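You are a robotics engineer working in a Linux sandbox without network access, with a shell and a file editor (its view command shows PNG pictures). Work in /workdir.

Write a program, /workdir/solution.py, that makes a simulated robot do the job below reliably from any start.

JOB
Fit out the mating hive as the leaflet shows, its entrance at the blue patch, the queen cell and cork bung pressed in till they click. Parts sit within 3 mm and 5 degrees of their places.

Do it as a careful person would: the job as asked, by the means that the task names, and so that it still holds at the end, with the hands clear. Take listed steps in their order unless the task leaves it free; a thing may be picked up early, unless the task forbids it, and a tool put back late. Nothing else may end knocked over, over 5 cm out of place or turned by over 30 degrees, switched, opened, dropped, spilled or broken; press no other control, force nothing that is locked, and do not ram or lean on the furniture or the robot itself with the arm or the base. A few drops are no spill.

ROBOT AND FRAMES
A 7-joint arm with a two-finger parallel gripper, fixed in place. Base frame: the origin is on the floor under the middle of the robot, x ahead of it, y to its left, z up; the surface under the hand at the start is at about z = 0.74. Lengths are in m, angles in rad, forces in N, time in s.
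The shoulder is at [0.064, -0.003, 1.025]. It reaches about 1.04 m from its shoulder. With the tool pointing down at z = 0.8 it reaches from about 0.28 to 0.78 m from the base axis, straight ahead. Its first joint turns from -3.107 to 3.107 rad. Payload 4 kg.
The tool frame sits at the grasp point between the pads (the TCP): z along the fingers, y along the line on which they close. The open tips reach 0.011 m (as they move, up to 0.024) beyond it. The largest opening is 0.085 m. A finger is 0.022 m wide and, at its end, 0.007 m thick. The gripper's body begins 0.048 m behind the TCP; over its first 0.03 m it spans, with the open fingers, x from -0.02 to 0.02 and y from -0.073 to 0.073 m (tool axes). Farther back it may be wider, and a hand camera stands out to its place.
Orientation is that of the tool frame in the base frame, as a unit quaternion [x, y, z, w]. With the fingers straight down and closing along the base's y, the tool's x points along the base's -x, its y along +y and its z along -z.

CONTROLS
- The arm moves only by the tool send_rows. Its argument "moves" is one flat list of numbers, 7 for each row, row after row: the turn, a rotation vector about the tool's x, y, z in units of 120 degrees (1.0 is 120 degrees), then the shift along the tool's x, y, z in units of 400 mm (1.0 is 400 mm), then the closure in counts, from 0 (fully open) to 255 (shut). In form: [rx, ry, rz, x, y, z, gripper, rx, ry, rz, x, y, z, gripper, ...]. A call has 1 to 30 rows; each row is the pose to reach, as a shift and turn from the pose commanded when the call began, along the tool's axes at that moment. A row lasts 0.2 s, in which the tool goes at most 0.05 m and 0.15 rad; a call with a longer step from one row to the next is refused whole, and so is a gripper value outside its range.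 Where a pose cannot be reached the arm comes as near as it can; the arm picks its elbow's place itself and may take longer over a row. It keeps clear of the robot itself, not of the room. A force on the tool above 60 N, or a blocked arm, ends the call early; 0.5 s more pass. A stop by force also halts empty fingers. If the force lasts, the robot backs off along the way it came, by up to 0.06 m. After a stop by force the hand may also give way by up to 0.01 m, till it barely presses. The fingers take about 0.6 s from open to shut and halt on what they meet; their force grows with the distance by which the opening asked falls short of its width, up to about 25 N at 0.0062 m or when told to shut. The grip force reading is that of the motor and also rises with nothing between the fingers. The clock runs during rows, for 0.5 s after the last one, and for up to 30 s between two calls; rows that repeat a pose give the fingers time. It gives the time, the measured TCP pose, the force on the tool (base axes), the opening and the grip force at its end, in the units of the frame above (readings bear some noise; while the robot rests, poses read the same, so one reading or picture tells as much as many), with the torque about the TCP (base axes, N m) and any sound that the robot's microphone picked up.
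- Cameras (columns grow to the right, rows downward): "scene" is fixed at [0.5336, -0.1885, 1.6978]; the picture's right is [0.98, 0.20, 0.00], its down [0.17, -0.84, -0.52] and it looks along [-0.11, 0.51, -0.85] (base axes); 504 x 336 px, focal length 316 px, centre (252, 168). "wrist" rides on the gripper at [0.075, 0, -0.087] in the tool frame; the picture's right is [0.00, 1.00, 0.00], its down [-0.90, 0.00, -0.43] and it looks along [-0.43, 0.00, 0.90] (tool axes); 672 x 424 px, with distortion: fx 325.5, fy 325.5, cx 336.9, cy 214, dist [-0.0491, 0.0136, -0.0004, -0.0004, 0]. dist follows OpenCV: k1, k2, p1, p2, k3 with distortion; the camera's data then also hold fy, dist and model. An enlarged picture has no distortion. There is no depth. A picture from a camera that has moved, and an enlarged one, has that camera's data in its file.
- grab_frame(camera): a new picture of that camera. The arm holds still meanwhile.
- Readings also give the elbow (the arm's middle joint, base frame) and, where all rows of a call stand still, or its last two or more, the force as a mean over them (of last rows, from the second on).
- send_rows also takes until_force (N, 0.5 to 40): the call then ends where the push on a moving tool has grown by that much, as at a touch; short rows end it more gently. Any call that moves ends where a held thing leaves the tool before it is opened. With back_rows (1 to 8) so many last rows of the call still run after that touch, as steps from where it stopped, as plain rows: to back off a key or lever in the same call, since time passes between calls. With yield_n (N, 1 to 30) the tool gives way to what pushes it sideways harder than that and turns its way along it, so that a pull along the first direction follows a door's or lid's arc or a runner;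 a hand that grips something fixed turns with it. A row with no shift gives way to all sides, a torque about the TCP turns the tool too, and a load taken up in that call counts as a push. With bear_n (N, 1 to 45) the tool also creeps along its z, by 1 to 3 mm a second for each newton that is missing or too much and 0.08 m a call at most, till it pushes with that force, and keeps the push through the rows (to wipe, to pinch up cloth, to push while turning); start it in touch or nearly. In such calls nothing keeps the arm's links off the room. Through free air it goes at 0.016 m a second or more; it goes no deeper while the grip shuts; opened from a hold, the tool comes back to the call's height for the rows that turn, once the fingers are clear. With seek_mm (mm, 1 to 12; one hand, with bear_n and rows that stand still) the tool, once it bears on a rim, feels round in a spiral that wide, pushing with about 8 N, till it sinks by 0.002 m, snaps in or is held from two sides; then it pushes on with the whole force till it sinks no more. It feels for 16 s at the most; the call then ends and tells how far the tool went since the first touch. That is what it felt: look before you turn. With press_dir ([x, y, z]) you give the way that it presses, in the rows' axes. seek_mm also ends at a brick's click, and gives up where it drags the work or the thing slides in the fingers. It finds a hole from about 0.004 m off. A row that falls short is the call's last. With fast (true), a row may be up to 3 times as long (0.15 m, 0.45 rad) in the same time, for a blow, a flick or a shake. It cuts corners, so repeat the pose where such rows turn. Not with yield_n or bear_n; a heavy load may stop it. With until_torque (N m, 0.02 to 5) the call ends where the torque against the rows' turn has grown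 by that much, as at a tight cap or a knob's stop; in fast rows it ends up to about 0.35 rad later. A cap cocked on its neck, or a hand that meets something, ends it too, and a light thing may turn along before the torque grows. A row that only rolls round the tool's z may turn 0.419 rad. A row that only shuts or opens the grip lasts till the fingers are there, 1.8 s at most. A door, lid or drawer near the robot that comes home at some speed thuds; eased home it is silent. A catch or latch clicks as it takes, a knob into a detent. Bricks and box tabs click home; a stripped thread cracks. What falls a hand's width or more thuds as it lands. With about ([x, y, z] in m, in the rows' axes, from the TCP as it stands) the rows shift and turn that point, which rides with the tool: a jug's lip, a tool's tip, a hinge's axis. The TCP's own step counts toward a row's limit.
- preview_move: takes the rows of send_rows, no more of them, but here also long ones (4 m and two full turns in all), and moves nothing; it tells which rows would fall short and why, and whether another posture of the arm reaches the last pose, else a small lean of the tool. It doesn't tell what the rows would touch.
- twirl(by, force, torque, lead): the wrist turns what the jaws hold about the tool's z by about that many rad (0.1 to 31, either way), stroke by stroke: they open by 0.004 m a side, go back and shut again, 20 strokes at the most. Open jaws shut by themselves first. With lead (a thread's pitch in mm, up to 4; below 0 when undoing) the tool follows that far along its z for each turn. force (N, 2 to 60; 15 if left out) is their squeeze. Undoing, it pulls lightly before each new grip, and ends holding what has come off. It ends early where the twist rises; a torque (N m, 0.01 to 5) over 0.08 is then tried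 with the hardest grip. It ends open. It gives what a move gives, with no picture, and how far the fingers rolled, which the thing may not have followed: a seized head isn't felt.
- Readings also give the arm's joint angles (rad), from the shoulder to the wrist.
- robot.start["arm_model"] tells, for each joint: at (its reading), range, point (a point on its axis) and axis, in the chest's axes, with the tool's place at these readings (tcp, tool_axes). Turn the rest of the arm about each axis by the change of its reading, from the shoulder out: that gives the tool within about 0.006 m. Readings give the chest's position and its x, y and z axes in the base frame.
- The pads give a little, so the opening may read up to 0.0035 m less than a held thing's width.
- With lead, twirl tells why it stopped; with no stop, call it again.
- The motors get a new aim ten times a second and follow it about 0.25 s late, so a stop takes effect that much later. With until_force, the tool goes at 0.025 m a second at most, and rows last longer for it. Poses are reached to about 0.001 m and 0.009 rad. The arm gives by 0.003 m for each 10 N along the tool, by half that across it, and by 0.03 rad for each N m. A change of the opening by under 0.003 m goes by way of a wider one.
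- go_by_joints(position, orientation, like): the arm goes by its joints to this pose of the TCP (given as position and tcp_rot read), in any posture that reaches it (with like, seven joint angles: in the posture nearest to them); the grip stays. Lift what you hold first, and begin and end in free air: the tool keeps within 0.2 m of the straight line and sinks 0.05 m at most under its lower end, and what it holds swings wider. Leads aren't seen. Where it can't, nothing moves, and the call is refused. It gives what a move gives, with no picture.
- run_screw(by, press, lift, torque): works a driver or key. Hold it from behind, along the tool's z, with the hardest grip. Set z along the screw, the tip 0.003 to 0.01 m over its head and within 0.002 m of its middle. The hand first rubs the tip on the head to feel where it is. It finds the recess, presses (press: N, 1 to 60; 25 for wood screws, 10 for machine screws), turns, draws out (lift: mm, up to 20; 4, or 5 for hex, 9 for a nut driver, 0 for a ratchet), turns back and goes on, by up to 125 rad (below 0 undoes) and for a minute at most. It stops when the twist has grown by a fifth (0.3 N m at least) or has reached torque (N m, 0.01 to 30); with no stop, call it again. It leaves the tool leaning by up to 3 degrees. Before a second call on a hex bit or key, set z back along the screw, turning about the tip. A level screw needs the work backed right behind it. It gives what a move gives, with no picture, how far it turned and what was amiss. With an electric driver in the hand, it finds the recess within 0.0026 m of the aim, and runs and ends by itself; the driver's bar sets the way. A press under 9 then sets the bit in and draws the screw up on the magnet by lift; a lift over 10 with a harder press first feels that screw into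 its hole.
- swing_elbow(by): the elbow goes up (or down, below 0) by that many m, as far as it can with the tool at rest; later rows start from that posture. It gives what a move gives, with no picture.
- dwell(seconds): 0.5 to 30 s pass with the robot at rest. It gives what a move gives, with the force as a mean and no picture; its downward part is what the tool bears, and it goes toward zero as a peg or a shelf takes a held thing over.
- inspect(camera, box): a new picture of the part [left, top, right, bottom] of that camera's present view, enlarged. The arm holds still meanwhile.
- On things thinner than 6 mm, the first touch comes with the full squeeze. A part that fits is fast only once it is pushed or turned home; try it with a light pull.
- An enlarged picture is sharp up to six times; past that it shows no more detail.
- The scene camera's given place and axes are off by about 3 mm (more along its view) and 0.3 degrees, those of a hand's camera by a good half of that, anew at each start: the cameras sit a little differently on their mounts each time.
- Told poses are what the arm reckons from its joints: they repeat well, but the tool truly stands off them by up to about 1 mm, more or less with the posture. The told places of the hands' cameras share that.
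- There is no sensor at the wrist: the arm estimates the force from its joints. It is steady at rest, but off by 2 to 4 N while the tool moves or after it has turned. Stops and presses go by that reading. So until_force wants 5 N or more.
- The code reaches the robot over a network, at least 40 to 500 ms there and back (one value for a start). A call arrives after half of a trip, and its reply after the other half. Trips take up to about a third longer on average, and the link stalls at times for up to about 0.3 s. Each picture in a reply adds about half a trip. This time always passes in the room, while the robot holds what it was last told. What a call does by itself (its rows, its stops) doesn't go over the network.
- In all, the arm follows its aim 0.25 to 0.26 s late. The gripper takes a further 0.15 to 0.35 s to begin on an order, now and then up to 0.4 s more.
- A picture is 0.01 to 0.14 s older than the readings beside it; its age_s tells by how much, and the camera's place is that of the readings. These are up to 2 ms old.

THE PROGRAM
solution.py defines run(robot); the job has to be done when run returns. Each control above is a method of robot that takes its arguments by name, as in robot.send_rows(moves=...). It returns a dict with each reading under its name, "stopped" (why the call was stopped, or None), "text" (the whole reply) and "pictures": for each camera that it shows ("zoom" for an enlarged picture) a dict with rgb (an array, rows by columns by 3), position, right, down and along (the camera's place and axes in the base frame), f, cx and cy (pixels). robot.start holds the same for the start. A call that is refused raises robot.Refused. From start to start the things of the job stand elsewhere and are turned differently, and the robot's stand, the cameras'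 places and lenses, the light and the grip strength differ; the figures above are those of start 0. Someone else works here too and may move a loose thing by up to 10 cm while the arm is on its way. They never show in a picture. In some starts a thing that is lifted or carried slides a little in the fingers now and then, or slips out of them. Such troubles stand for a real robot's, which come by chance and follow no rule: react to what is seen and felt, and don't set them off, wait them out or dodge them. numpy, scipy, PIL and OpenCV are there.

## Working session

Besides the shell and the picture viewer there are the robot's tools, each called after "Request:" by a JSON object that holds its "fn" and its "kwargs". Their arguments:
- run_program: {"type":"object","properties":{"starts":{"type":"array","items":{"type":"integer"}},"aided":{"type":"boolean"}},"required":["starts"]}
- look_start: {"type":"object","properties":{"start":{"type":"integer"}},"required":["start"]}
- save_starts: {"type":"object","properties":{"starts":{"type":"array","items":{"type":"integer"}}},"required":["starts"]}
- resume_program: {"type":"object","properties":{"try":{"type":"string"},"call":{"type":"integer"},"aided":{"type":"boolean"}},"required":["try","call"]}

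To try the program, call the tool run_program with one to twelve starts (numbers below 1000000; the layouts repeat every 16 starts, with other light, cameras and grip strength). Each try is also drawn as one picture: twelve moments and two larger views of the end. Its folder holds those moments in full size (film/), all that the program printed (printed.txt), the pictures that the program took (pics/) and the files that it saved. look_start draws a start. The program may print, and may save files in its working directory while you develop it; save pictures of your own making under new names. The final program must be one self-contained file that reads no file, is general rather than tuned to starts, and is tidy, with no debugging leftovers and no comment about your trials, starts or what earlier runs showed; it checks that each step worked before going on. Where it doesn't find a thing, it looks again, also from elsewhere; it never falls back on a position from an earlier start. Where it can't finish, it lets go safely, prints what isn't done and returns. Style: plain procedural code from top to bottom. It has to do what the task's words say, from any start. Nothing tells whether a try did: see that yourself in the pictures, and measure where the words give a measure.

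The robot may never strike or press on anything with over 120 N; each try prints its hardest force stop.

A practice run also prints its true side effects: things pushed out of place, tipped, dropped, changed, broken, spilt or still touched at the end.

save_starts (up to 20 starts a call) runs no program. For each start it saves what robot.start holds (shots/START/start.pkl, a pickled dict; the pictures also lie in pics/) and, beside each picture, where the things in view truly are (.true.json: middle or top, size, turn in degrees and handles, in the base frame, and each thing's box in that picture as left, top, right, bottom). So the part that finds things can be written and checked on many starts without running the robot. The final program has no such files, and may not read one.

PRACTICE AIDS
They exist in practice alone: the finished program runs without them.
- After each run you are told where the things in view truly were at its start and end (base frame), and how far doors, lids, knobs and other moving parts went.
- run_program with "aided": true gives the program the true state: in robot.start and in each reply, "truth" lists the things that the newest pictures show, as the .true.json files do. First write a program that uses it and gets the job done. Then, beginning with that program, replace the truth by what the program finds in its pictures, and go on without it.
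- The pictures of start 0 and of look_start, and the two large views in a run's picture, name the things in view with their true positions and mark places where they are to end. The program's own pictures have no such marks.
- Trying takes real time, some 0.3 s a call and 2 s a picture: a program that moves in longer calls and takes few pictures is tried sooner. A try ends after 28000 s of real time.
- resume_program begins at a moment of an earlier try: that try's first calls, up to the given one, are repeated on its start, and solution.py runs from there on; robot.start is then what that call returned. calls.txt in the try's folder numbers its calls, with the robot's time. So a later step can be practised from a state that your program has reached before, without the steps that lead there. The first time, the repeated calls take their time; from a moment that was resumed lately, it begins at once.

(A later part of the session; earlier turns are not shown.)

View /workdir/tmp/all.png

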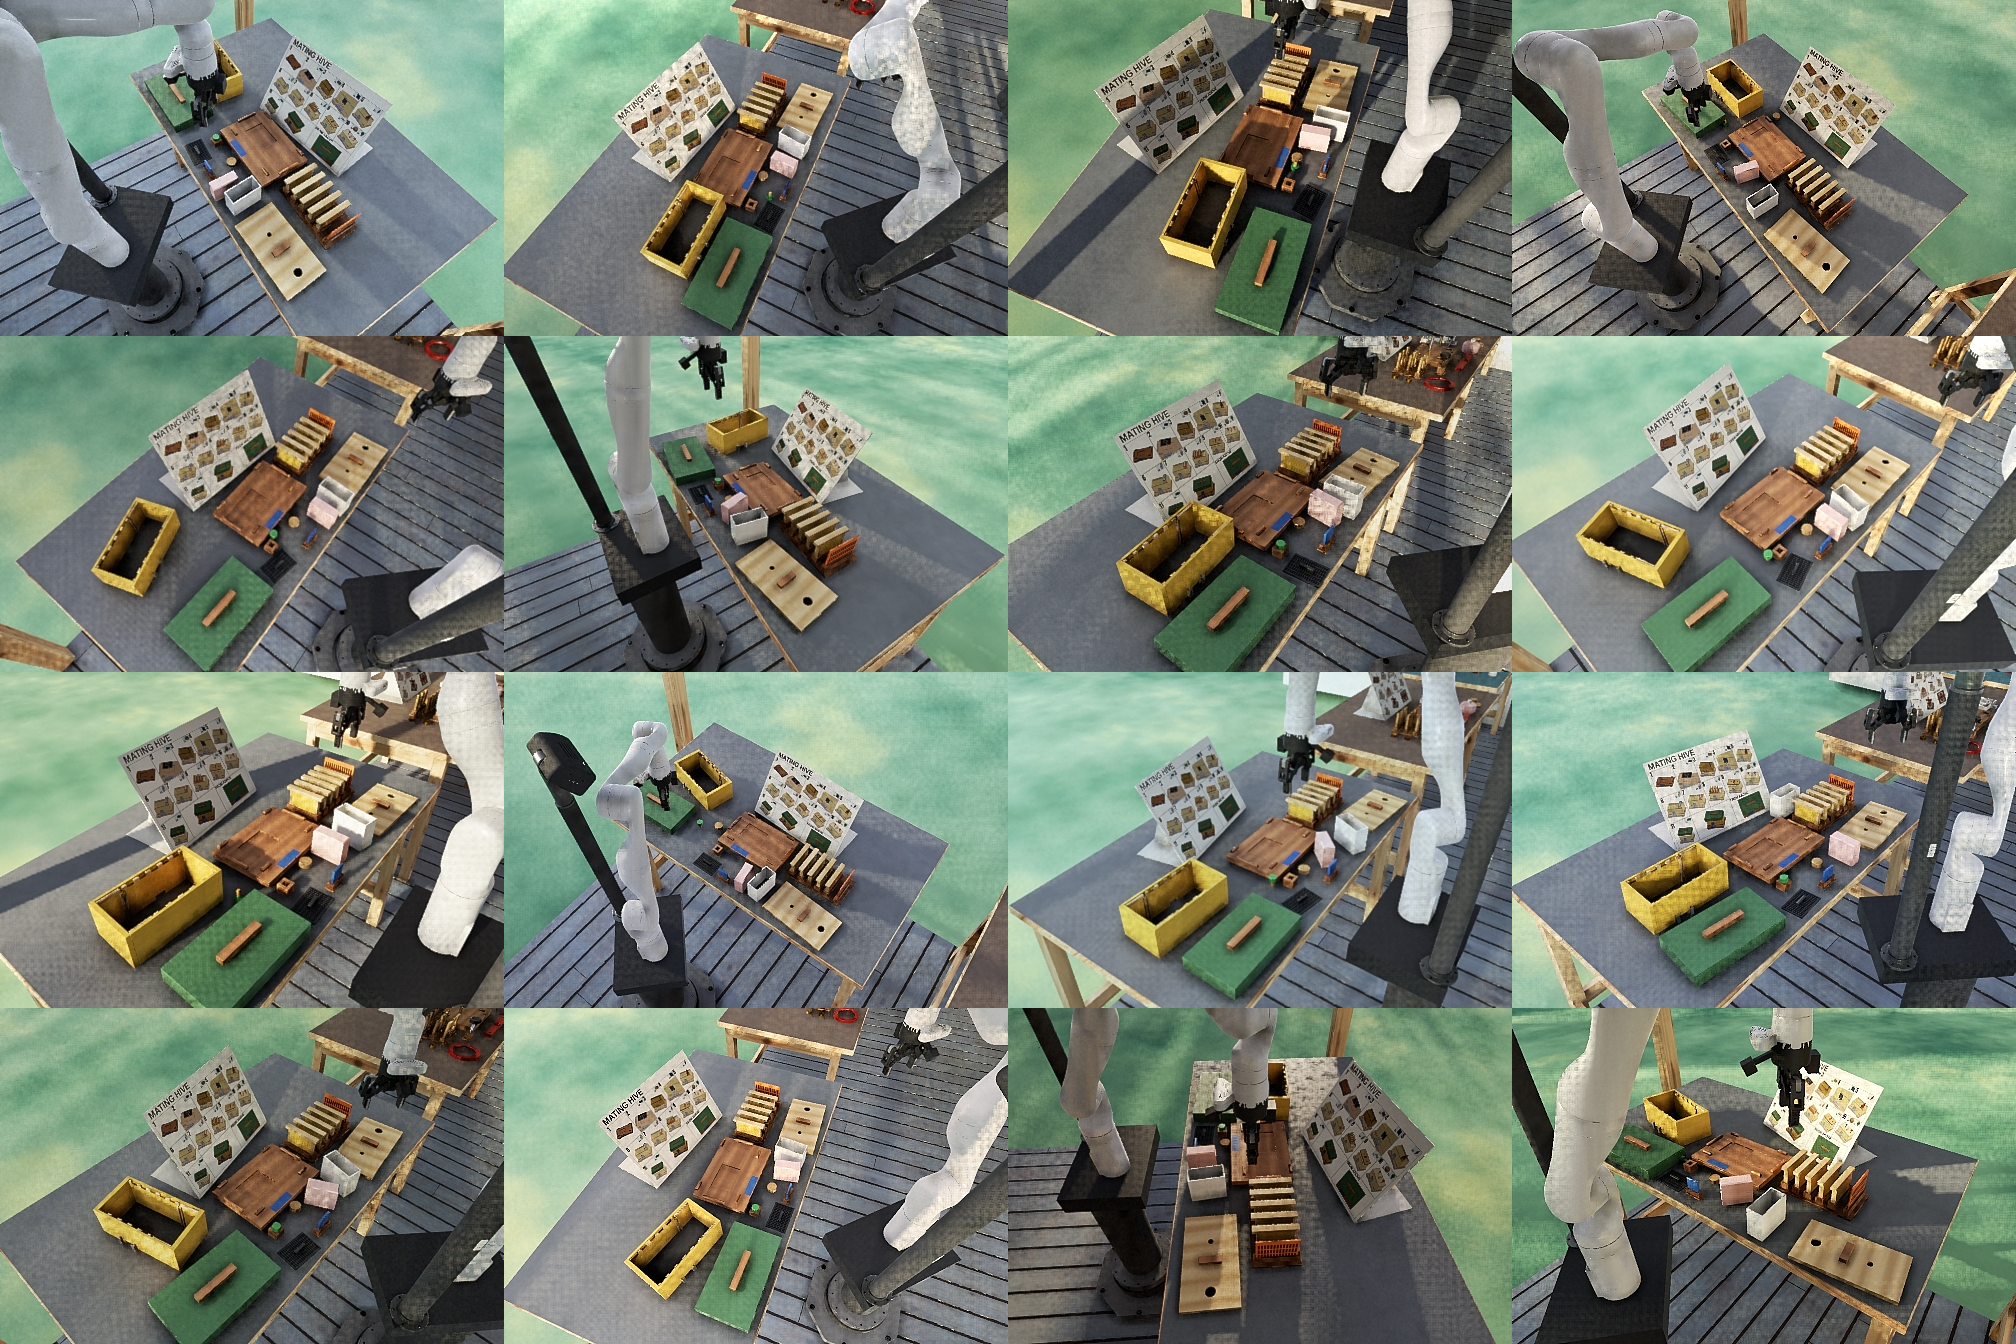

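```bash
cd /workdir; cat > tmp/m.py <<'E'
import pickle,json,numpy as np
R={}
for s in range(16):
    t=json.load(open(f'shots/{s}/pics/000_scene.true.json'))['things']
    a=np.radians([x for x in t if x['name']=='comb frame'][0]['yaw'])
    seen=set()
    for x in sorted(t,key=lambda x:(x['name'],-x['centre'][1])):
        if x['name'] in seen: continue
        seen.add(x['name'])
        c=x['centre'];u=c[0]*np.cos(a)+c[1]*np.sin(a);v=-c[0]*np.sin(a)+c[1]*np.cos(a)
        R.setdefault(x['name'],[]).append('  %2d a %4.0f u %6.3f v %.3f yaw %5.0f tilt %s %s %s r=%.2f'%(s,np.degrees(a),u,v,(x['yaw']-np.degrees(a)+180)%360-180,x['tilt'],x['foot_top_z'],x['size'],np.hypot(c[0]-.06,c[1])))
for k,v in R.items():
    print(k);print('\n'.join(v))
E
python3 tmp/m.py
cat > solution.py <<'E'
import numpy as np
def run(robot):
    r=robot.inspect(camera='scene',box=[255,30,395,180])
    print(r['text'])
    for b in ([280,35,340,95],[325,65,392,125],[262,70,322,130],[310,105,375,175]):
        r=robot.inspect(camera='scene',box=b)
    print({k:(v if k!='rgb' else v.shape) for k,v in r['pictures']['zoom'].items()})
    print([m for m in dir(robot) if not m.startswith('_')])
E
```

```text
comb frame
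   0 a  -45 u  0.165 v 0.655 yaw     0 tilt 0 [0.748, 0.828] [0.018, 0.122, 0.08] r=0.62
   1 a  -45 u  0.215 v 0.655 yaw     0 tilt 0 [0.748, 0.828] [0.018, 0.122, 0.08] r=0.64
   2 a  -90 u  0.165 v 0.505 yaw     0 tilt 0 [0.748, 0.828] [0.018, 0.122, 0.08] r=0.47
   3 a  -45 u  0.165 v 0.655 yaw     0 tilt 0 [0.748, 0.828] [0.018, 0.122, 0.08] r=0.62
   4 a  -45 u  0.215 v 0.655 yaw     0 tilt 0 [0.748, 0.828] [0.018, 0.122, 0.08] r=0.64
   5 a  -90 u  0.165 v 0.505 yaw     0 tilt 0 [0.748, 0.828] [0.018, 0.122, 0.08] r=0.47
   6 a  -45 u  0.115 v 0.655 yaw     0 tilt 0 [0.748, 0.828] [0.018, 0.122, 0.08] r=0.62
   7 a  -45 u  0.165 v 0.605 yaw     0 tilt 0 [0.748, 0.828] [0.018, 0.122, 0.08] r=0.58
   8 a  -90 u  0.215 v 0.555 yaw     0 tilt 0 [0.748, 0.828] [0.018, 0.122, 0.08] r=0.54
   9 a  -45 u  0.265 v 0.655 yaw     0 tilt 0 [0.748, 0.828] [0.018, 0.122, 0.08] r=0.65
  10 a  -90 u  0.215 v 0.555 yaw     0 tilt 0 [0.748, 0.828] [0.018, 0.122, 0.08] r=0.54
  11 a  -45 u  0.165 v 0.605 yaw     0 tilt 0 [0.748, 0.828] [0.018, 0.122, 0.08] r=0.58
  12 a  -45 u  0.115 v 0.605 yaw     0 tilt 0 [0.748, 0.828] [0.018, 0.122, 0.08] r=0.57
  13 a  -45 u  0.265 v 0.655 yaw     0 tilt 0 [0.748, 0.828] [0.018, 0.122, 0.08] r=0.65
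  14 a  -90 u  0.165 v 0.555 yaw     0 tilt 0 [0.748, 0.828] [0.018, 0.122, 0.08] r=0.52
  15 a  -45 u  0.165 v 0.605 yaw     0 tilt 0 [0.748, 0.828] [0.018, 0.122, 0.08] r=0.58
cork bung
   0 a  -45 u -0.037 v 0.509 yaw    81 tilt 0 [0.74, 0.76] [0.034, 0.034, 0.02] r=0.47
   1 a  -45 u  0.029 v 0.523 yaw  -156 tilt 0 [0.74, 0.76] [0.034, 0.034, 0.02] r=0.48
   2 a  -90 u -0.039 v 0.366 yaw    82 tilt 0 [0.74, 0.76] [0.034, 0.034, 0.02] r=0.31
   3 a  -45 u -0.139 v 0.780 yaw   140 tilt 0 [0.74, 0.76] [0.034, 0.034, 0.02] r=0.76
   4 a  -45 u  0.025 v 0.503 yaw    41 tilt 0 [0.74, 0.76] [0.034, 0.034, 0.02] r=0.46
   5 a  -90 u -0.047 v 0.358 yaw    21 tilt 0 [0.74, 0.76] [0.034, 0.034, 0.02] r=0.30
   6 a  -45 u -0.076 v 0.525 yaw    12 tilt 0 [0.74, 0.76] [0.034, 0.034, 0.02] r=0.50
   7 a  -45 u -0.025 v 0.455 yaw    91 tilt 0 [0.74, 0.76] [0.034, 0.034, 0.02] r=0.42
   8 a  -90 u  0.015 v 0.421 yaw   131 tilt 0 [0.74, 0.76] [0.034, 0.034, 0.02] r=0.36
   9 a  -45 u -0.122 v 0.611 yaw   -70 tilt 0 [0.74, 0.76] [0.034, 0.034, 0.02] r=0.59
  10 a  -90 u -0.023 v 0.405 yaw    94 tilt 0 [0.74, 0.76] [0.034, 0.034, 0.02] r=0.35
  11 a  -45 u  0.002 v 0.445 yaw   178 tilt 0 [0.74, 0.76] [0.034, 0.034, 0.02] r=0.40
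  12 a  -45 u -0.091 v 0.472 yaw    97 tilt 0 [0.74, 0.76] [0.034, 0.034, 0.02] r=0.45
  13 a  -45 u  0.064 v 0.489 yaw   -83 tilt 0 [0.74, 0.76] [0.034, 0.034, 0.02] r=0.45
  14 a  -90 u -0.082 v 0.420 yaw   109 tilt 0 [0.74, 0.76] [0.034, 0.034, 0.02] r=0.37
  15 a  -45 u -0.035 v 0.456 yaw    57 tilt 0 [0.74, 0.76] [0.034, 0.034, 0.02] r=0.42
crown board
   0 a  -45 u  0.307 v 0.472 yaw     2 tilt 0 [0.74, 0.766] [0.27, 0.146, 0.026] r=0.50
   1 a  -45 u  0.397 v 0.496 yaw    -2 tilt 0 [0.74, 0.766] [0.27, 0.146, 0.026] r=0.58
   2 a  -90 u  0.312 v 0.346 yaw     2 tilt 0 [0.74, 0.766] [0.27, 0.146, 0.026] r=0.42
   3 a  -45 u  0.384 v 0.486 yaw     7 tilt 0 [0.74, 0.766] [0.27, 0.146, 0.026] r=0.56
   4 a  -45 u  0.373 v 0.466 yaw     0 tilt 0 [0.74, 0.766] [0.27, 0.146, 0.026] r=0.54
   5 a  -90 u  0.335 v 0.332 yaw     9 tilt 0 [0.74, 0.766] [0.27, 0.146, 0.026] r=0.43
   6 a  -45 u  0.251 v 0.484 yaw    -6 tilt 0 [0.74, 0.766] [0.27, 0.146, 0.026] r=0.49
   7 a  -45 u  0.308 v 0.437 yaw     1 tilt 0 [0.74, 0.766] [0.27, 0.146, 0.026] r=0.48
   8 a  -90 u  0.388 v 0.382 yaw    -3 tilt 0 [0.74, 0.766] [0.27, 0.146, 0.026] r=0.50
   9 a  -45 u  0.397 v 0.474 yaw    -5 tilt 0 [0.74, 0.766] [0.27, 0.146, 0.026] r=0.56
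  10 a  -90 u  0.446 v 0.374 yaw    -7 tilt 0 [0.74, 0.766] [0.27, 0.146, 0.026] r=0.55
  11 a  -45 u  0.311 v 0.429 yaw     4 tilt 0 [0.74, 0.766] [0.27, 0.146, 0.026] r=0.47
  12 a  -45 u  0.285 v 0.443 yaw     5 tilt 0 [0.74, 0.766] [0.27, 0.146, 0.026] r=0.47
  13 a  -45 u  0.399 v 0.472 yaw     3 tilt 0 [0.74, 0.766] [0.27, 0.146, 0.026] r=0.56
  14 a  -90 u  0.358 v 0.384 yaw     1 tilt 0 [0.74, 0.766] [0.27, 0.146, 0.026] r=0.48
  15 a  -45 u  0.444 v 0.419 yaw  -174 tilt 0 [0.74, 0.766] [0.27, 0.146, 0.026] r=0.55
entrance gate
   0 a  -45 u -0.045 v 0.425 yaw     0 tilt 0 [0.745, 0.797] [0.044, 0.006, 0.052] r=0.39
   1 a  -45 u  0.005 v 0.425 yaw     0 tilt 0 [0.745, 0.797] [0.044, 0.006, 0.052] r=0.38
   2 a  -90 u -0.045 v 0.275 yaw     0 tilt 0 [0.745, 0.797] [0.044, 0.006, 0.052] r=0.22
   3 a  -45 u -0.045 v 0.425 yaw     0 tilt 0 [0.745, 0.797] [0.044, 0.006, 0.052] r=0.39
   4 a  -45 u  0.005 v 0.425 yaw     0 tilt 0 [0.745, 0.797] [0.044, 0.006, 0.052] r=0.38
   5 a  -90 u -0.045 v 0.275 yaw     0 tilt 0 [0.745, 0.797] [0.044, 0.006, 0.052] r=0.22
   6 a  -45 u -0.095 v 0.425 yaw     0 tilt 0 [0.745, 0.797] [0.044, 0.006, 0.052] r=0.41
   7 a  -45 u -0.045 v 0.375 yaw     0 tilt 0 [0.745, 0.797] [0.044, 0.006, 0.052] r=0.34
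   8 a  -90 u  0.005 v 0.325 yaw     0 tilt 0 [0.745, 0.797] [0.044, 0.006, 0.052] r=0.27
   9 a  -45 u  0.054 v 0.425 yaw     0 tilt 0 [0.745, 0.797] [0.044, 0.006, 0.052] r=0.38
  10 a  -90 u  0.005 v 0.325 yaw     0 tilt 0 [0.745, 0.797] [0.044, 0.006, 0.052] r=0.27
  11 a  -45 u -0.045 v 0.375 yaw     0 tilt 0 [0.745, 0.797] [0.044, 0.006, 0.052] r=0.34
  12 a  -45 u -0.095 v 0.375 yaw     0 tilt 0 [0.745, 0.797] [0.044, 0.006, 0.052] r=0.36
  13 a  -45 u  0.054 v 0.425 yaw     0 tilt 0 [0.745, 0.797] [0.044, 0.006, 0.052] r=0.38
  15 a  -45 u -0.045 v 0.375 yaw     0 tilt 0 [0.745, 0.797] [0.044, 0.006, 0.052] r=0.34
feeder tub
   0 a  -45 u  0.115 v 0.465 yaw     2 tilt 0 [0.74, 0.832] [0.05, 0.106, 0.092] r=0.43
   1 a  -45 u  0.193 v 0.472 yaw    -8 tilt 0 [0.74, 0.832] [0.05, 0.106, 0.092] r=0.45
   2 a  -90 u  0.105 v 0.303 yaw  -179 tilt 0 [0.74, 0.832] [0.05, 0.106, 0.092] r=0.26
   3 a  -45 u  0.168 v 0.463 yaw    -3 tilt 0 [0.74, 0.832] [0.05, 0.106, 0.092] r=0.44
   4 a  -45 u  0.173 v 0.443 yaw    -4 tilt 0 [0.74, 0.832] [0.05, 0.106, 0.092] r=0.42
   5 a  -90 u  0.135 v 0.335 yaw    -9 tilt 0 [0.74, 0.832] [0.05, 0.106, 0.092] r=0.31
   6 a  -45 u  0.060 v 0.460 yaw     0 tilt 0 [0.74, 0.832] [0.05, 0.106, 0.092] r=0.42
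   7 a  -45 u  0.105 v 0.402 yaw    -9 tilt 0 [0.74, 0.832] [0.05, 0.106, 0.092] r=0.37
   8 a  -90 u  0.195 v 0.379 yaw   -11 tilt 0 [0.74, 0.832] [0.05, 0.106, 0.092] r=0.37
   9 a  -45 u  0.208 v 0.474 yaw    -6 tilt 0 [0.74, 0.832] [0.05, 0.106, 0.092] r=0.46
  10 a  -90 u  0.195 v 0.354 yaw   -27 tilt 0 [0.74, 0.832] [0.05, 0.106, 0.092] r=0.35
  11 a  -45 u  0.183 v 0.719 yaw   -92 tilt 0 [0.74, 0.832] [0.05, 0.106, 0.092] r=0.69
  12 a  -45 u  0.078 v 0.433 yaw   -13 tilt 0 [0.74, 0.832] [0.05, 0.106, 0.092] r=0.39
  13 a  -45 u  0.209 v 0.467 yaw    -4 tilt 0 [0.74, 0.832] [0.05, 0.106, 0.092] r=0.46
  14 a  -90 u  0.128 v 0.371 yaw     7 tilt 0 [0.74, 0.832] [0.05, 0.106, 0.092] r=0.34
  15 a  -45 u  0.211 v 0.391 yaw   178 tilt 0 [0.74, 0.832] [0.05, 0.106, 0.092] r=0.39
floor grille
   0 a  -45 u -0.148 v 0.432 yaw    -5 tilt 0 [0.74, 0.757] [0.1, 0.07, 0.017] r=0.43
   1 a  -45 u -0.103 v 0.439 yaw    -4 tilt 0 [0.74, 0.757] [0.1, 0.07, 0.017] r=0.42
   2 a  -90 u -0.168 v 0.285 yaw   -10 tilt 0 [0.74, 0.757] [0.1, 0.07, 0.017] r=0.28
   3 a  -45 u -0.134 v 0.454 yaw    -4 tilt 0 [0.74, 0.757] [0.1, 0.07, 0.017] r=0.45
   4 a  -45 u -0.129 v 0.457 yaw   -10 tilt 0 [0.74, 0.757] [0.1, 0.07, 0.017] r=0.45
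   5 a  -90 u -0.144 v 0.282 yaw    -5 tilt 0 [0.74, 0.757] [0.1, 0.07, 0.017] r=0.26
   6 a  -45 u -0.204 v 0.425 yaw    94 tilt 0 [0.74, 0.757] [0.1, 0.07, 0.017] r=0.46
   7 a  -45 u -0.154 v 0.393 yaw    16 tilt 0 [0.74, 0.757] [0.1, 0.07, 0.017] r=0.40
   8 a  -90 u -0.094 v 0.332 yaw     2 tilt 0 [0.74, 0.757] [0.1, 0.07, 0.017] r=0.29
   9 a  -45 u -0.042 v 0.438 yaw     0 tilt 0 [0.74, 0.757] [0.1, 0.07, 0.017] r=0.40
  10 a  -90 u -0.141 v 0.343 yaw   -11 tilt 0 [0.74, 0.757] [0.1, 0.07, 0.017] r=0.32
  11 a  -45 u -0.167 v 0.379 yaw     4 tilt 0 [0.74, 0.757] [0.1, 0.07, 0.017] r=0.40
  12 a  -45 u -0.197 v 0.379 yaw    -7 tilt 0 [0.74, 0.757] [0.1, 0.07, 0.017] r=0.41
  13 a  -45 u -0.033 v 0.424 yaw    -1 tilt 0 [0.74, 0.757] [0.1, 0.07, 0.017] r=0.39
  14 a  -90 u -0.144 v 0.343 yaw    -3 tilt 0 [0.74, 0.757] [0.1, 0.07, 0.017] r=0.32
  15 a  -45 u -0.142 v 0.388 yaw     0 tilt 0 [0.74, 0.757] [0.1, 0.07, 0.017] r=0.39
fondant block
   0 a  -45 u  0.048 v 0.434 yaw    -2 tilt 0 [0.74, 0.82] [0.036, 0.09, 0.08] r=0.39
   1 a  -45 u  0.089 v 0.470 yaw    -5 tilt 0 [0.74, 0.82] [0.036, 0.09, 0.08] r=0.43
   2 a  -90 u  0.034 v 0.333 yaw     6 tilt 0 [0.74, 0.82] [0.036, 0.09, 0.08] r=0.28
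   3 a  -45 u  0.028 v 0.494 yaw   -17 tilt 0 [0.74, 0.82] [0.036, 0.09, 0.08] r=0.45
   4 a  -45 u  0.098 v 0.441 yaw    -2 tilt 0 [0.74, 0.82] [0.036, 0.09, 0.08] r=0.40
   5 a  -90 u  0.032 v 0.339 yaw    14 tilt 0 [0.74, 0.82] [0.036, 0.09, 0.08] r=0.28
   6 a  -45 u -0.008 v 0.480 yaw    -8 tilt 0 [0.74, 0.82] [0.036, 0.09, 0.08] r=0.44
   7 a  -45 u  0.028 v 0.409 yaw    -1 tilt 0 [0.74, 0.82] [0.036, 0.09, 0.08] r=0.37
   8 a  -90 u  0.089 v 0.393 yaw    -1 tilt 0 [0.74, 0.82] [0.036, 0.09, 0.08] r=0.34
   9 a  -45 u  0.134 v 0.458 yaw     8 tilt 0 [0.74, 0.82] [0.036, 0.09, 0.08] r=0.43
  10 a  -90 u  0.072 v 0.387 yaw   -46 tilt 0 [0.74, 0.82] [0.036, 0.09, 0.08] r=0.33
  11 a  -45 u  0.086 v 0.403 yaw    -1 tilt 0 [0.74, 0.82] [0.036, 0.09, 0.08] r=0.36
  12 a  -45 u -0.021 v 0.431 yaw  -155 tilt 0 [0.74, 0.82] [0.036, 0.09, 0.08] r=0.39
  13 a  -45 u  0.132 v 0.456 yaw  -170 tilt 0 [0.74, 0.82] [0.036, 0.09, 0.08] r=0.42
  14 a  -90 u  0.016 v 0.348 yaw     3 tilt 0 [0.74, 0.82] [0.036, 0.09, 0.08] r=0.29
  15 a  -45 u  0.078 v 0.429 yaw   -42 tilt 0 [0.74, 0.82] [0.036, 0.09, 0.08] r=0.39
hive body
   0 a  -45 u -0.445 v 0.677 yaw   176 tilt 0 [0.74, 0.84] [0.26, 0.146, 0.1] r=0.80
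   1 a  -45 u -0.266 v 0.649 yaw     1 tilt 0 [0.74, 0.84] [0.26, 0.146, 0.1] r=0.68
   2 a  -90 u -0.320 v 0.532 yaw     3 tilt 0 [0.74, 0.84] [0.26, 0.146, 0.1] r=0.57
   3 a  -45 u -0.370 v 0.711 yaw    -1 tilt 0 [0.74, 0.84] [0.26, 0.146, 0.1] r=0.79
   4 a  -45 u -0.354 v 0.822 yaw    18 tilt 0 [0.74, 0.84] [0.26, 0.146, 0.1] r=0.88
   5 a  -90 u -0.423 v 0.604 yaw    99 tilt 0 [0.74, 0.84] [0.26, 0.146, 0.1] r=0.69
   6 a  -45 u -0.374 v 0.682 yaw     3 tilt 0 [0.74, 0.84] [0.26, 0.146, 0.1] r=0.76
   7 a  -45 u -0.421 v 0.761 yaw   -71 tilt 0 [0.74, 0.84] [0.26, 0.146, 0.1] r=0.86
   8 a  -90 u -0.338 v 0.594 yaw   177 tilt 0 [0.74, 0.84] [0.26, 0.146, 0.1] r=0.63
   9 a  -45 u -0.327 v 0.750 yaw   -15 tilt 0 [0.74, 0.84] [0.26, 0.146, 0.1] r=0.80
  10 a  -90 u -0.391 v 0.596 yaw   176 tilt 0 [0.74, 0.84] [0.26, 0.146, 0.1] r=0.66
  11 a  -45 u -0.379 v 0.652 yaw    -4 tilt 0 [0.74, 0.84] [0.26, 0.146, 0.1] r=0.74
  12 a  -45 u -0.416 v 0.718 yaw   -77 tilt 0 [0.74, 0.84] [0.26, 0.146, 0.1] r=0.82
  13 a  -45 u -0.264 v 0.679 yaw   -16 tilt 0 [0.74, 0.84] [0.26, 0.146, 0.1] r=0.71
  14 a  -90 u -0.346 v 0.593 yaw    -3 tilt 0 [0.74, 0.84] [0.26, 0.146, 0.1] r=0.64
  15 a  -45 u -0.387 v 0.629 yaw   -14 tilt 0 [0.74, 0.84] [0.26, 0.146, 0.1] r=0.73
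hive roof
   0 a  -45 u -0.412 v 0.484 yaw     0 tilt 0 [0.74, 0.798] [0.286, 0.162, 0.058] r=0.63
   1 a  -45 u -0.317 v 0.477 yaw     0 tilt 0 [0.74, 0.798] [0.286, 0.162, 0.058] r=0.56
   2 a  -90 u -0.399 v 0.338 yaw     1 tilt 0 [0.74, 0.798] [0.286, 0.162, 0.058] r=0.49
   3 a  -45 u -0.404 v 0.503 yaw     4 tilt 0 [0.74, 0.798] [0.286, 0.162, 0.058] r=0.64
   4 a  -45 u -0.350 v 0.507 yaw    -3 tilt 0 [0.74, 0.798] [0.286, 0.162, 0.058] r=0.61
   5 a  -90 u -0.369 v 0.321 yaw   173 tilt 0 [0.74, 0.798] [0.286, 0.162, 0.058] r=0.45
   6 a  -45 u -0.430 v 0.492 yaw    -2 tilt 0 [0.74, 0.798] [0.286, 0.162, 0.058] r=0.65
   7 a  -45 u -0.406 v 0.471 yaw    -4 tilt 0 [0.74, 0.798] [0.286, 0.162, 0.058] r=0.62
   8 a  -90 u -0.313 v 0.376 yaw    -2 tilt 0 [0.74, 0.798] [0.286, 0.162, 0.058] r=0.44
   9 a  -45 u -0.402 v 0.538 yaw     1 tilt 0 [0.74, 0.798] [0.286, 0.162, 0.058] r=0.67
  10 a  -90 u -0.372 v 0.379 yaw   179 tilt 0 [0.74, 0.798] [0.286, 0.162, 0.058] r=0.49
  11 a  -45 u -0.398 v 0.453 yaw    -8 tilt 0 [0.74, 0.798] [0.286, 0.162, 0.058] r=0.60
  12 a  -45 u -0.424 v 0.463 yaw    -4 tilt 0 [0.74, 0.798] [0.286, 0.162, 0.058] r=0.63
  13 a  -45 u -0.260 v 0.475 yaw     0 tilt 0 [0.74, 0.798] [0.286, 0.162, 0.058] r=0.53
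  14 a  -90 u -0.360 v 0.390 yaw    -3 tilt 0 [0.74, 0.798] [0.286, 0.162, 0.058] r=0.49
  15 a  -45 u -0.353 v 0.421 yaw     0 tilt 0 [0.74, 0.798] [0.286, 0.162, 0.058] r=0.55
queen cell
   0 a  -45 u -0.145 v 0.510 yaw    90 tilt 0 [0.743, 0.781] [0.024, 0.024, 0.038] r=0.50
   1 a  -45 u -0.033 v 0.469 yaw   112 tilt 180 [0.74, 0.778] [0.024, 0.024, 0.038] r=0.43
   2 a  -90 u -0.070 v 0.363 yaw    33 tilt 180 [0.74, 0.778] [0.024, 0.024, 0.038] r=0.31
   3 a  -45 u -0.243 v 0.576 yaw   -83 tilt 180 [0.74, 0.778] [0.024, 0.024, 0.038] r=0.60
   4 a  -45 u -0.061 v 0.528 yaw     0 tilt 0 [0.74, 0.778] [0.024, 0.024, 0.038] r=0.50
   5 a  -90 u -0.145 v 0.360 yaw    90 tilt 0 [0.743, 0.781] [0.024, 0.024, 0.038] r=0.33
   6 a  -45 u -0.194 v 0.510 yaw    90 tilt 0 [0.743, 0.781] [0.024, 0.024, 0.038] r=0.52
   7 a  -45 u -0.179 v 0.474 yaw  -113 tilt 0 [0.74, 0.778] [0.024, 0.024, 0.038] r=0.49
   8 a  -90 u -0.191 v 0.481 yaw   -83 tilt 180 [0.74, 0.778] [0.024, 0.024, 0.038] r=0.46
   9 a  -45 u -0.189 v 0.566 yaw   -58 tilt 0 [0.74, 0.778] [0.024, 0.024, 0.038] r=0.57
  10 a  -90 u -0.133 v 0.450 yaw    80 tilt 0 [0.74, 0.778] [0.024, 0.024, 0.038] r=0.41
  11 a  -45 u -0.145 v 0.460 yaw    90 tilt 0 [0.743, 0.781] [0.024, 0.024, 0.038] r=0.46
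  12 a  -45 u -0.195 v 0.460 yaw    90 tilt 0 [0.743, 0.781] [0.024, 0.024, 0.038] r=0.48
  13 a  -45 u -0.045 v 0.510 yaw    90 tilt 0 [0.743, 0.781] [0.024, 0.024, 0.038] r=0.48
  14 a  -90 u -0.145 v 0.410 yaw    90 tilt 0 [0.743, 0.781] [0.024, 0.024, 0.038] r=0.38
  15 a  -45 u -0.184 v 0.475 yaw   -88 tilt 90 [0.735, 0.768] [0.024, 0.024, 0.038] r=0.49
queen excluder
   0 a  -45 u  0.372 v 0.655 yaw     0 tilt 3 [0.748, 0.844] [0.004, 0.109, 0.096] r=0.70
   1 a  -45 u  0.423 v 0.655 yaw     0 tilt 3 [0.748, 0.844] [0.004, 0.109, 0.096] r=0.72
   2 a  -90 u  0.372 v 0.505 yaw     0 tilt 3 [0.748, 0.844] [0.004, 0.109, 0.096] r=0.58
   3 a  -45 u  0.372 v 0.655 yaw     0 tilt 3 [0.748, 0.844] [0.004, 0.109, 0.096] r=0.70
   4 a  -45 u  0.422 v 0.655 yaw     0 tilt 3 [0.748, 0.844] [0.004, 0.109, 0.096] r=0.72
   5 a  -90 u  0.372 v 0.505 yaw     0 tilt 3 [0.748, 0.844] [0.004, 0.109, 0.096] r=0.58
   6 a  -45 u  0.322 v 0.655 yaw     0 tilt 3 [0.748, 0.844] [0.004, 0.109, 0.096] r=0.67
   7 a  -45 u  0.373 v 0.605 yaw     0 tilt 3 [0.748, 0.844] [0.004, 0.109, 0.096] r=0.65
   8 a  -90 u  0.422 v 0.555 yaw     0 tilt 3 [0.748, 0.844] [0.004, 0.109, 0.096] r=0.65
   9 a  -45 u  0.472 v 0.655 yaw     0 tilt 3 [0.748, 0.844] [0.004, 0.109, 0.096] r=0.75
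  10 a  -90 u  0.422 v 0.555 yaw     0 tilt 3 [0.748, 0.844] [0.004, 0.109, 0.096] r=0.65
  11 a  -45 u  0.373 v 0.605 yaw     0 tilt 3 [0.748, 0.844] [0.004, 0.109, 0.096] r=0.65
  12 a  -45 u  0.322 v 0.605 yaw     0 tilt 3 [0.748, 0.844] [0.004, 0.109, 0.096] r=0.63
  13 a  -45 u  0.472 v 0.655 yaw     0 tilt 3 [0.748, 0.844] [0.004, 0.109, 0.096] r=0.75
  14 a  -90 u  0.372 v 0.555 yaw     0 tilt 3 [0.748, 0.844] [0.004, 0.109, 0.096] r=0.62
  15 a  -45 u  0.373 v 0.605 yaw     0 tilt 3 [0.748, 0.844] [0.004, 0.109, 0.096] r=0.65
leaflet
   2 a  -90 u -0.011 v 0.780 yaw   -16 tilt 0 [0.74, 1.005] [0.42, 0.193, 0.265] r=0.72
  14 a  -90 u  0.043 v 0.837 yaw    13 tilt 0 [0.74, 1.005] [0.42, 0.193, 0.265] r=0.78
```

Request:
{"fn": "run_program", "kwargs": {"starts": [0], "aided": true}}

```text
start 0: the program ran to its end; ended at 0 s after 5 calls; force stops 0; side effects: none; picture: runs/003_start0/film.png
truly, at the start (base frame, m): hive body middle [0.164, 0.793, 0.79], turned 131.0 degrees; floor grille middle [0.201, 0.41, 0.748], turned -50.0 degrees; feeder tub middle [0.41, 0.248, 0.786], turned -43.0 degrees; comb frame middle [0.58, 0.346, 0.788], turned -45.0 degrees; fondant block middle [0.341, 0.273, 0.78], turned -47.0 degrees; comb frame middle [0.608, 0.318, 0.788], turned -45.0 degrees; comb frame middle [0.636, 0.29, 0.788], turned -45.0 degrees; comb frame middle [0.665, 0.262, 0.788], turned -45.0 degrees; entrance gate middle [0.269, 0.332, 0.771], turned -45.0 degrees; comb frame middle [0.693, 0.233, 0.788], turned -45.0 degrees; crown board middle [0.551, 0.117, 0.753], turned -43.0 degrees; hive roof middle [0.051, 0.634, 0.769], turned -45.0 degrees; queen excluder middle [0.726, 0.2, 0.796], turned -45.0 degrees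; queen cell middle [0.258, 0.463, 0.762], turned 45.0 degrees; cork bung middle [0.334, 0.386, 0.75], turned 36.0 degrees
truly, at the end (base frame, m): hive body middle [0.164, 0.793, 0.79], turned 131.0 degrees; floor grille middle [0.201, 0.41, 0.748], turned -50.0 degrees; feeder tub middle [0.41, 0.248, 0.786], turned -43.0 degrees; comb frame middle [0.58, 0.346, 0.788], turned -45.0 degrees; fondant block middle [0.341, 0.273, 0.78], turned -47.0 degrees; comb frame middle [0.608, 0.318, 0.788], turned -45.0 degrees; comb frame middle [0.636, 0.29, 0.788], turned -45.0 degrees; comb frame middle [0.665, 0.262, 0.788], turned -45.0 degrees; entrance gate middle [0.269, 0.332, 0.771], turned -45.0 degrees; comb frame middle [0.693, 0.233, 0.788], turned -45.0 degrees; crown board middle [0.551, 0.117, 0.753], turned -43.0 degrees; hive roof middle [0.051, 0.634, 0.769], turned -45.0 degrees; queen excluder middle [0.726, 0.2, 0.796], turned -45.0 degrees; queen cell middle [0.258, 0.463, 0.762], turned 45.0 degrees; cork bung middle [0.334, 0.386, 0.75], turned 36.0 degrees
2.24 times; it has an f, cx and cy of its own
{'position': array([ 0.5336, -0.1885,  1.6978]), 'right': array([0.9791, 0.2033, 0.    ]), 'down': array([ 0.1737, -0.8369, -0.5191]), 'along': array([-0.1055,  0.5083, -0.8547]), 'f': 1516.0, 'cx': -182.4, 'cy': 302.4, 'age_s': 0.094, 'rgb': (336, 504, 3)}
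['Refused', 'start']
```

```bash
cd /workdir; ls -R runs/003_start0; cat runs/003_start0/calls.txt; cat > tmp/mont.py <<'E'
import sys
from PIL import Image
out=sys.argv[1];n=int(sys.argv[2]);sc=float(sys.argv[3]);fs=sys.argv[4:]
ims=[Image.open(f).convert('RGB') for f in fs]
ims=[i.resize((int(i.width*sc),int(i.height*sc)),Image.LANCZOS) for i in ims]
w=max(i.width for i in ims);h=max(i.height for i in ims)
W=Image.new('RGB',(w*n,h*((len(ims)+n-1)//n)))
from PIL import ImageDraw
for k,i in enumerate(ims):
    ImageDraw.Draw(i).text((2,2),fs[k].split('/')[-1][:-4],fill=(255,0,255))
    W.paste(i,(w*(k%n),h*(k//n)))
W.save(out)
E
python3 tmp/mont.py tmp/a.png 2 1.6 runs/003_start0/pics/*zoom*.png
```

```text
runs/003_start0:
calls.txt
film
film.png
pics
printed.txt
solution.py

runs/003_start0/film:
00_0s.png
01_0s.png
02_0s.png
03_0s.png
04_0s.png
05_0s.png
06_0s.png
07_0s.png
08_0s.png
09_0s.png
10_0s.png
11_0s.png

runs/003_start0/pics:
000_scene.json
000_scene.png
000_wrist.json
000_wrist.png
001_zoom.json
001_zoom.png
002_zoom.json
002_zoom.png
003_zoom.json
003_zoom.png
004_zoom.json
004_zoom.png
005_zoom.json
005_zoom.png
1 0.0 s inspect
2 0.1 s inspect
3 0.2 s inspect
4 0.2 s inspect
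5 0.3 s inspect
```

View /workdir/tmp/a.png

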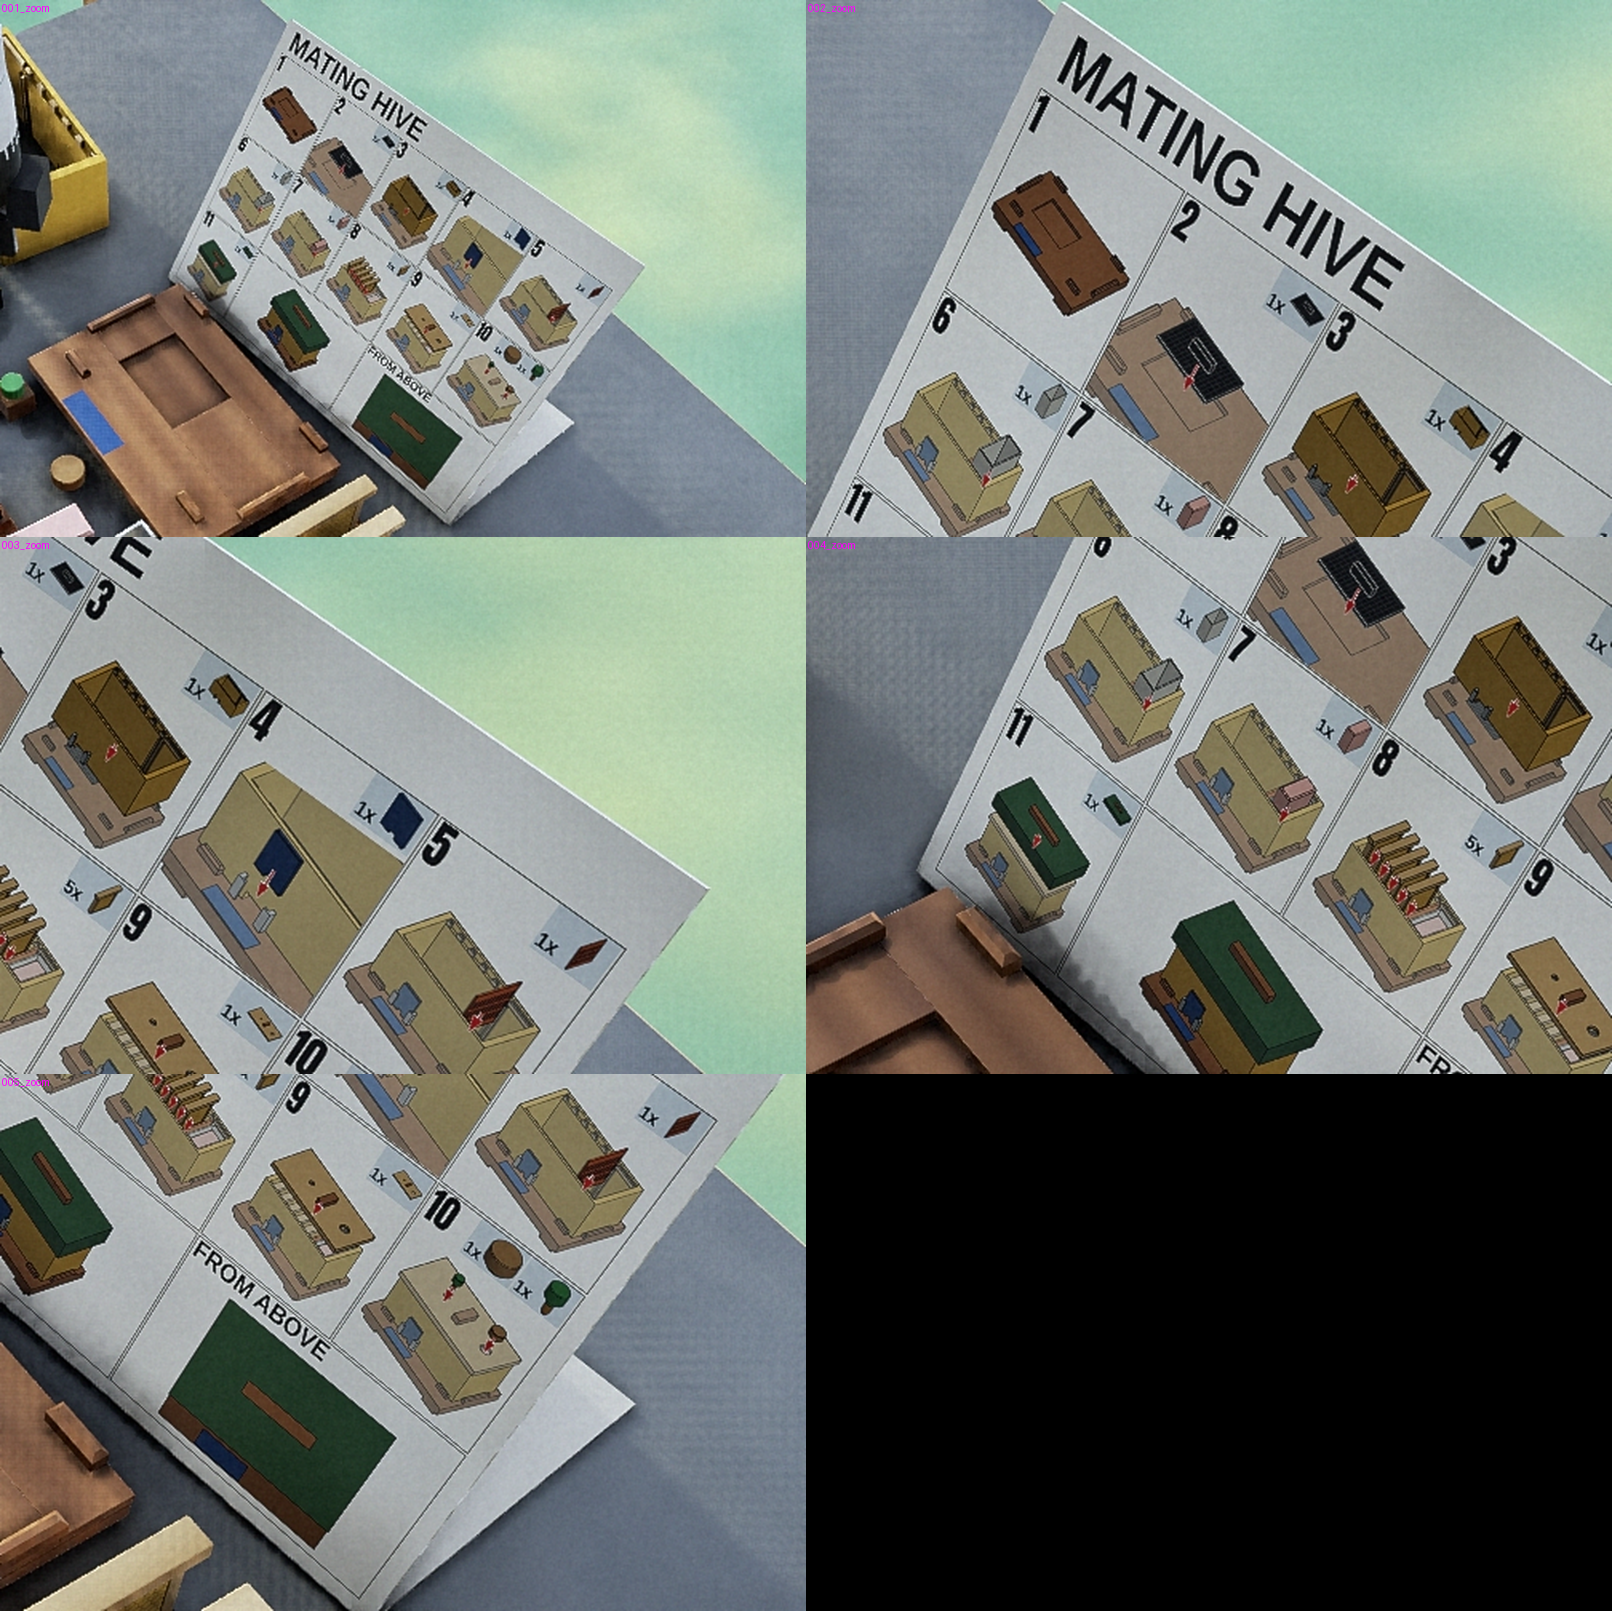

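```bash
cd /workdir; mkdir -p dev; cat > dev/lib0.py <<'E'
import numpy as np, pickle, cv2
from scipy.spatial.transform import Rotation as Rot
S={}
def down(yaw,tilt=0.0):
    c,s=np.cos(yaw),np.sin(yaw)
    R=np.array([[c,s,0],[s,-c,0],[0,0,-1.]])
    return R@Rot.from_rotvec([0,tilt,0]).as_matrix()
def note(r):
    S['r']=r;S['p']=np.array(r['position']);S['R']=Rot.from_quat(r['tcp_rot']).as_matrix()
    return r
def init(robot):
    S['robot']=robot;note(robot.start);S['cp']=S['p'].copy();S['cR']=S['R'].copy();S['g']=0;S['pics']=[]
def rows(poses,g=None,**kw):
    if g is not None:S['g']=g
    for i in range(0,len(poses),30):
        mv=[]
        for p,R in poses[i:i+30]:
            mv+=list(Rot.from_matrix(S['cR'].T@R).as_rotvec()/np.radians(120))+list(S['cR'].T@(p-S['cp'])/.4)+[S['g']]
        r=note(S['robot'].send_rows(moves=[float(x) for x in mv],**kw))
        if r['stopped']:
            print('STOP',r['stopped']);S['cp'],S['cR']=S['p'].copy(),S['R'].copy();return r
        S['cp'],S['cR']=np.array(p),R
    return r
def line(p,R=None,step=.04,g=None,**kw):
    p=np.array(p,float);R=S['cR'] if R is None else R
    rv=Rot.from_matrix(S['cR'].T@R).as_rotvec()
    n=max(1,int(np.ceil(max(np.linalg.norm(p-S['cp'])/step,np.linalg.norm(rv)/.14))))
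    return rows([(S['cp']+(p-S['cp'])*k/n,S['cR']@Rot.from_rotvec(rv*k/n).as_matrix()) for k in range(1,n+1)],g,**kw)
def joints(p,R,like=None):
    kw={} if like is None else dict(like=like)
    r=note(S['robot'].go_by_joints(position=[float(x) for x in p],orientation=[float(x) for x in Rot.from_matrix(R).as_quat()],**kw))
    S['cp'],S['cR']=np.array(p,float),R
    return r
def err():
    return np.round((S['p']-S['cp'])*1000,1),np.round(np.degrees(Rot.from_matrix(S['R']@S['cR'].T).as_rotvec()),2),S['r']['joint angles']
def snap(tag,box=None):
    r=S['robot'].grab_frame(camera='wrist') if box is None else S['robot'].inspect(camera='wrist',box=[int(b) for b in box])
    pic=dict(list(r['pictures'].values())[0]);pic.update(tag=tag,tp=S['p'],tR=S['R'],truth=r.get('truth'))
    S['pics'].append(pic);return r
def dump():
    pickle.dump(S['pics'],open('pics.pkl','wb'))
CAM=np.array([.075,0,-.087]);ALONG=np.array([-.43,0,.9028])
def view(target,dist,yaw,tilt):
    R=down(yaw,tilt)
    return np.array(target)-R@(CAM+ALONG*dist),R
E
cat > dev/e1.py <<'E'
def run(robot):
    init(robot)
    a=np.radians(-45);U=np.array([np.cos(a),np.sin(a),0]);V=np.array([-np.sin(a),np.cos(a),0])
    T=lambda u,v,z:u*U+v*V+[0,0,z]
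    out=np.radians(45)
    p,R=view(T(-.03,.63,.76),.32,out,.444)
    r=joints(p,R,like=[-.78,.4,0,1.3,0,1.3,0]);print(r['text'],r.keys(),err())
    r=snap('floor');print(r['text'],r.keys())
    r=snap('floorz',[168,106,504,318]);print(r['text'],{k:(v if k!='rgb' else v.shape) for k,v in r['pictures']['zoom'].items()})
    first=True
    for tag,t,d,box in [('rack',T(.27,.655,.8),.3,2),('crown',T(.307,.472,.75),.36,2),('tub',T(.08,.45,.8),.28,3),('gate',T(-.045,.425,.77),.3,6),('cell',T(-.09,.51,.77),.3,3),('grille',T(-.148,.432,.75),.3,4),('roof',T(-.412,.484,.78),.34,2),('body',T(-.445,.677,.84),.29,2)]:
        p,R=view(t,d,out,.444 if tag!='body' else .444)
        if tag=='body': p,R=view(t,d,out+np.pi*.5,.444)
        r=line(p,R);print(tag,err())
        if first: print(r['text'],r.keys(),r['pictures'].keys());first=False
        snap(tag)
        snap(tag+'z',[336-336/box,212-212/box,336+336/box,212+212/box])
    dump()
E
cat dev/lib0.py dev/e1.py > solution.py
```

```text
(no output)
```

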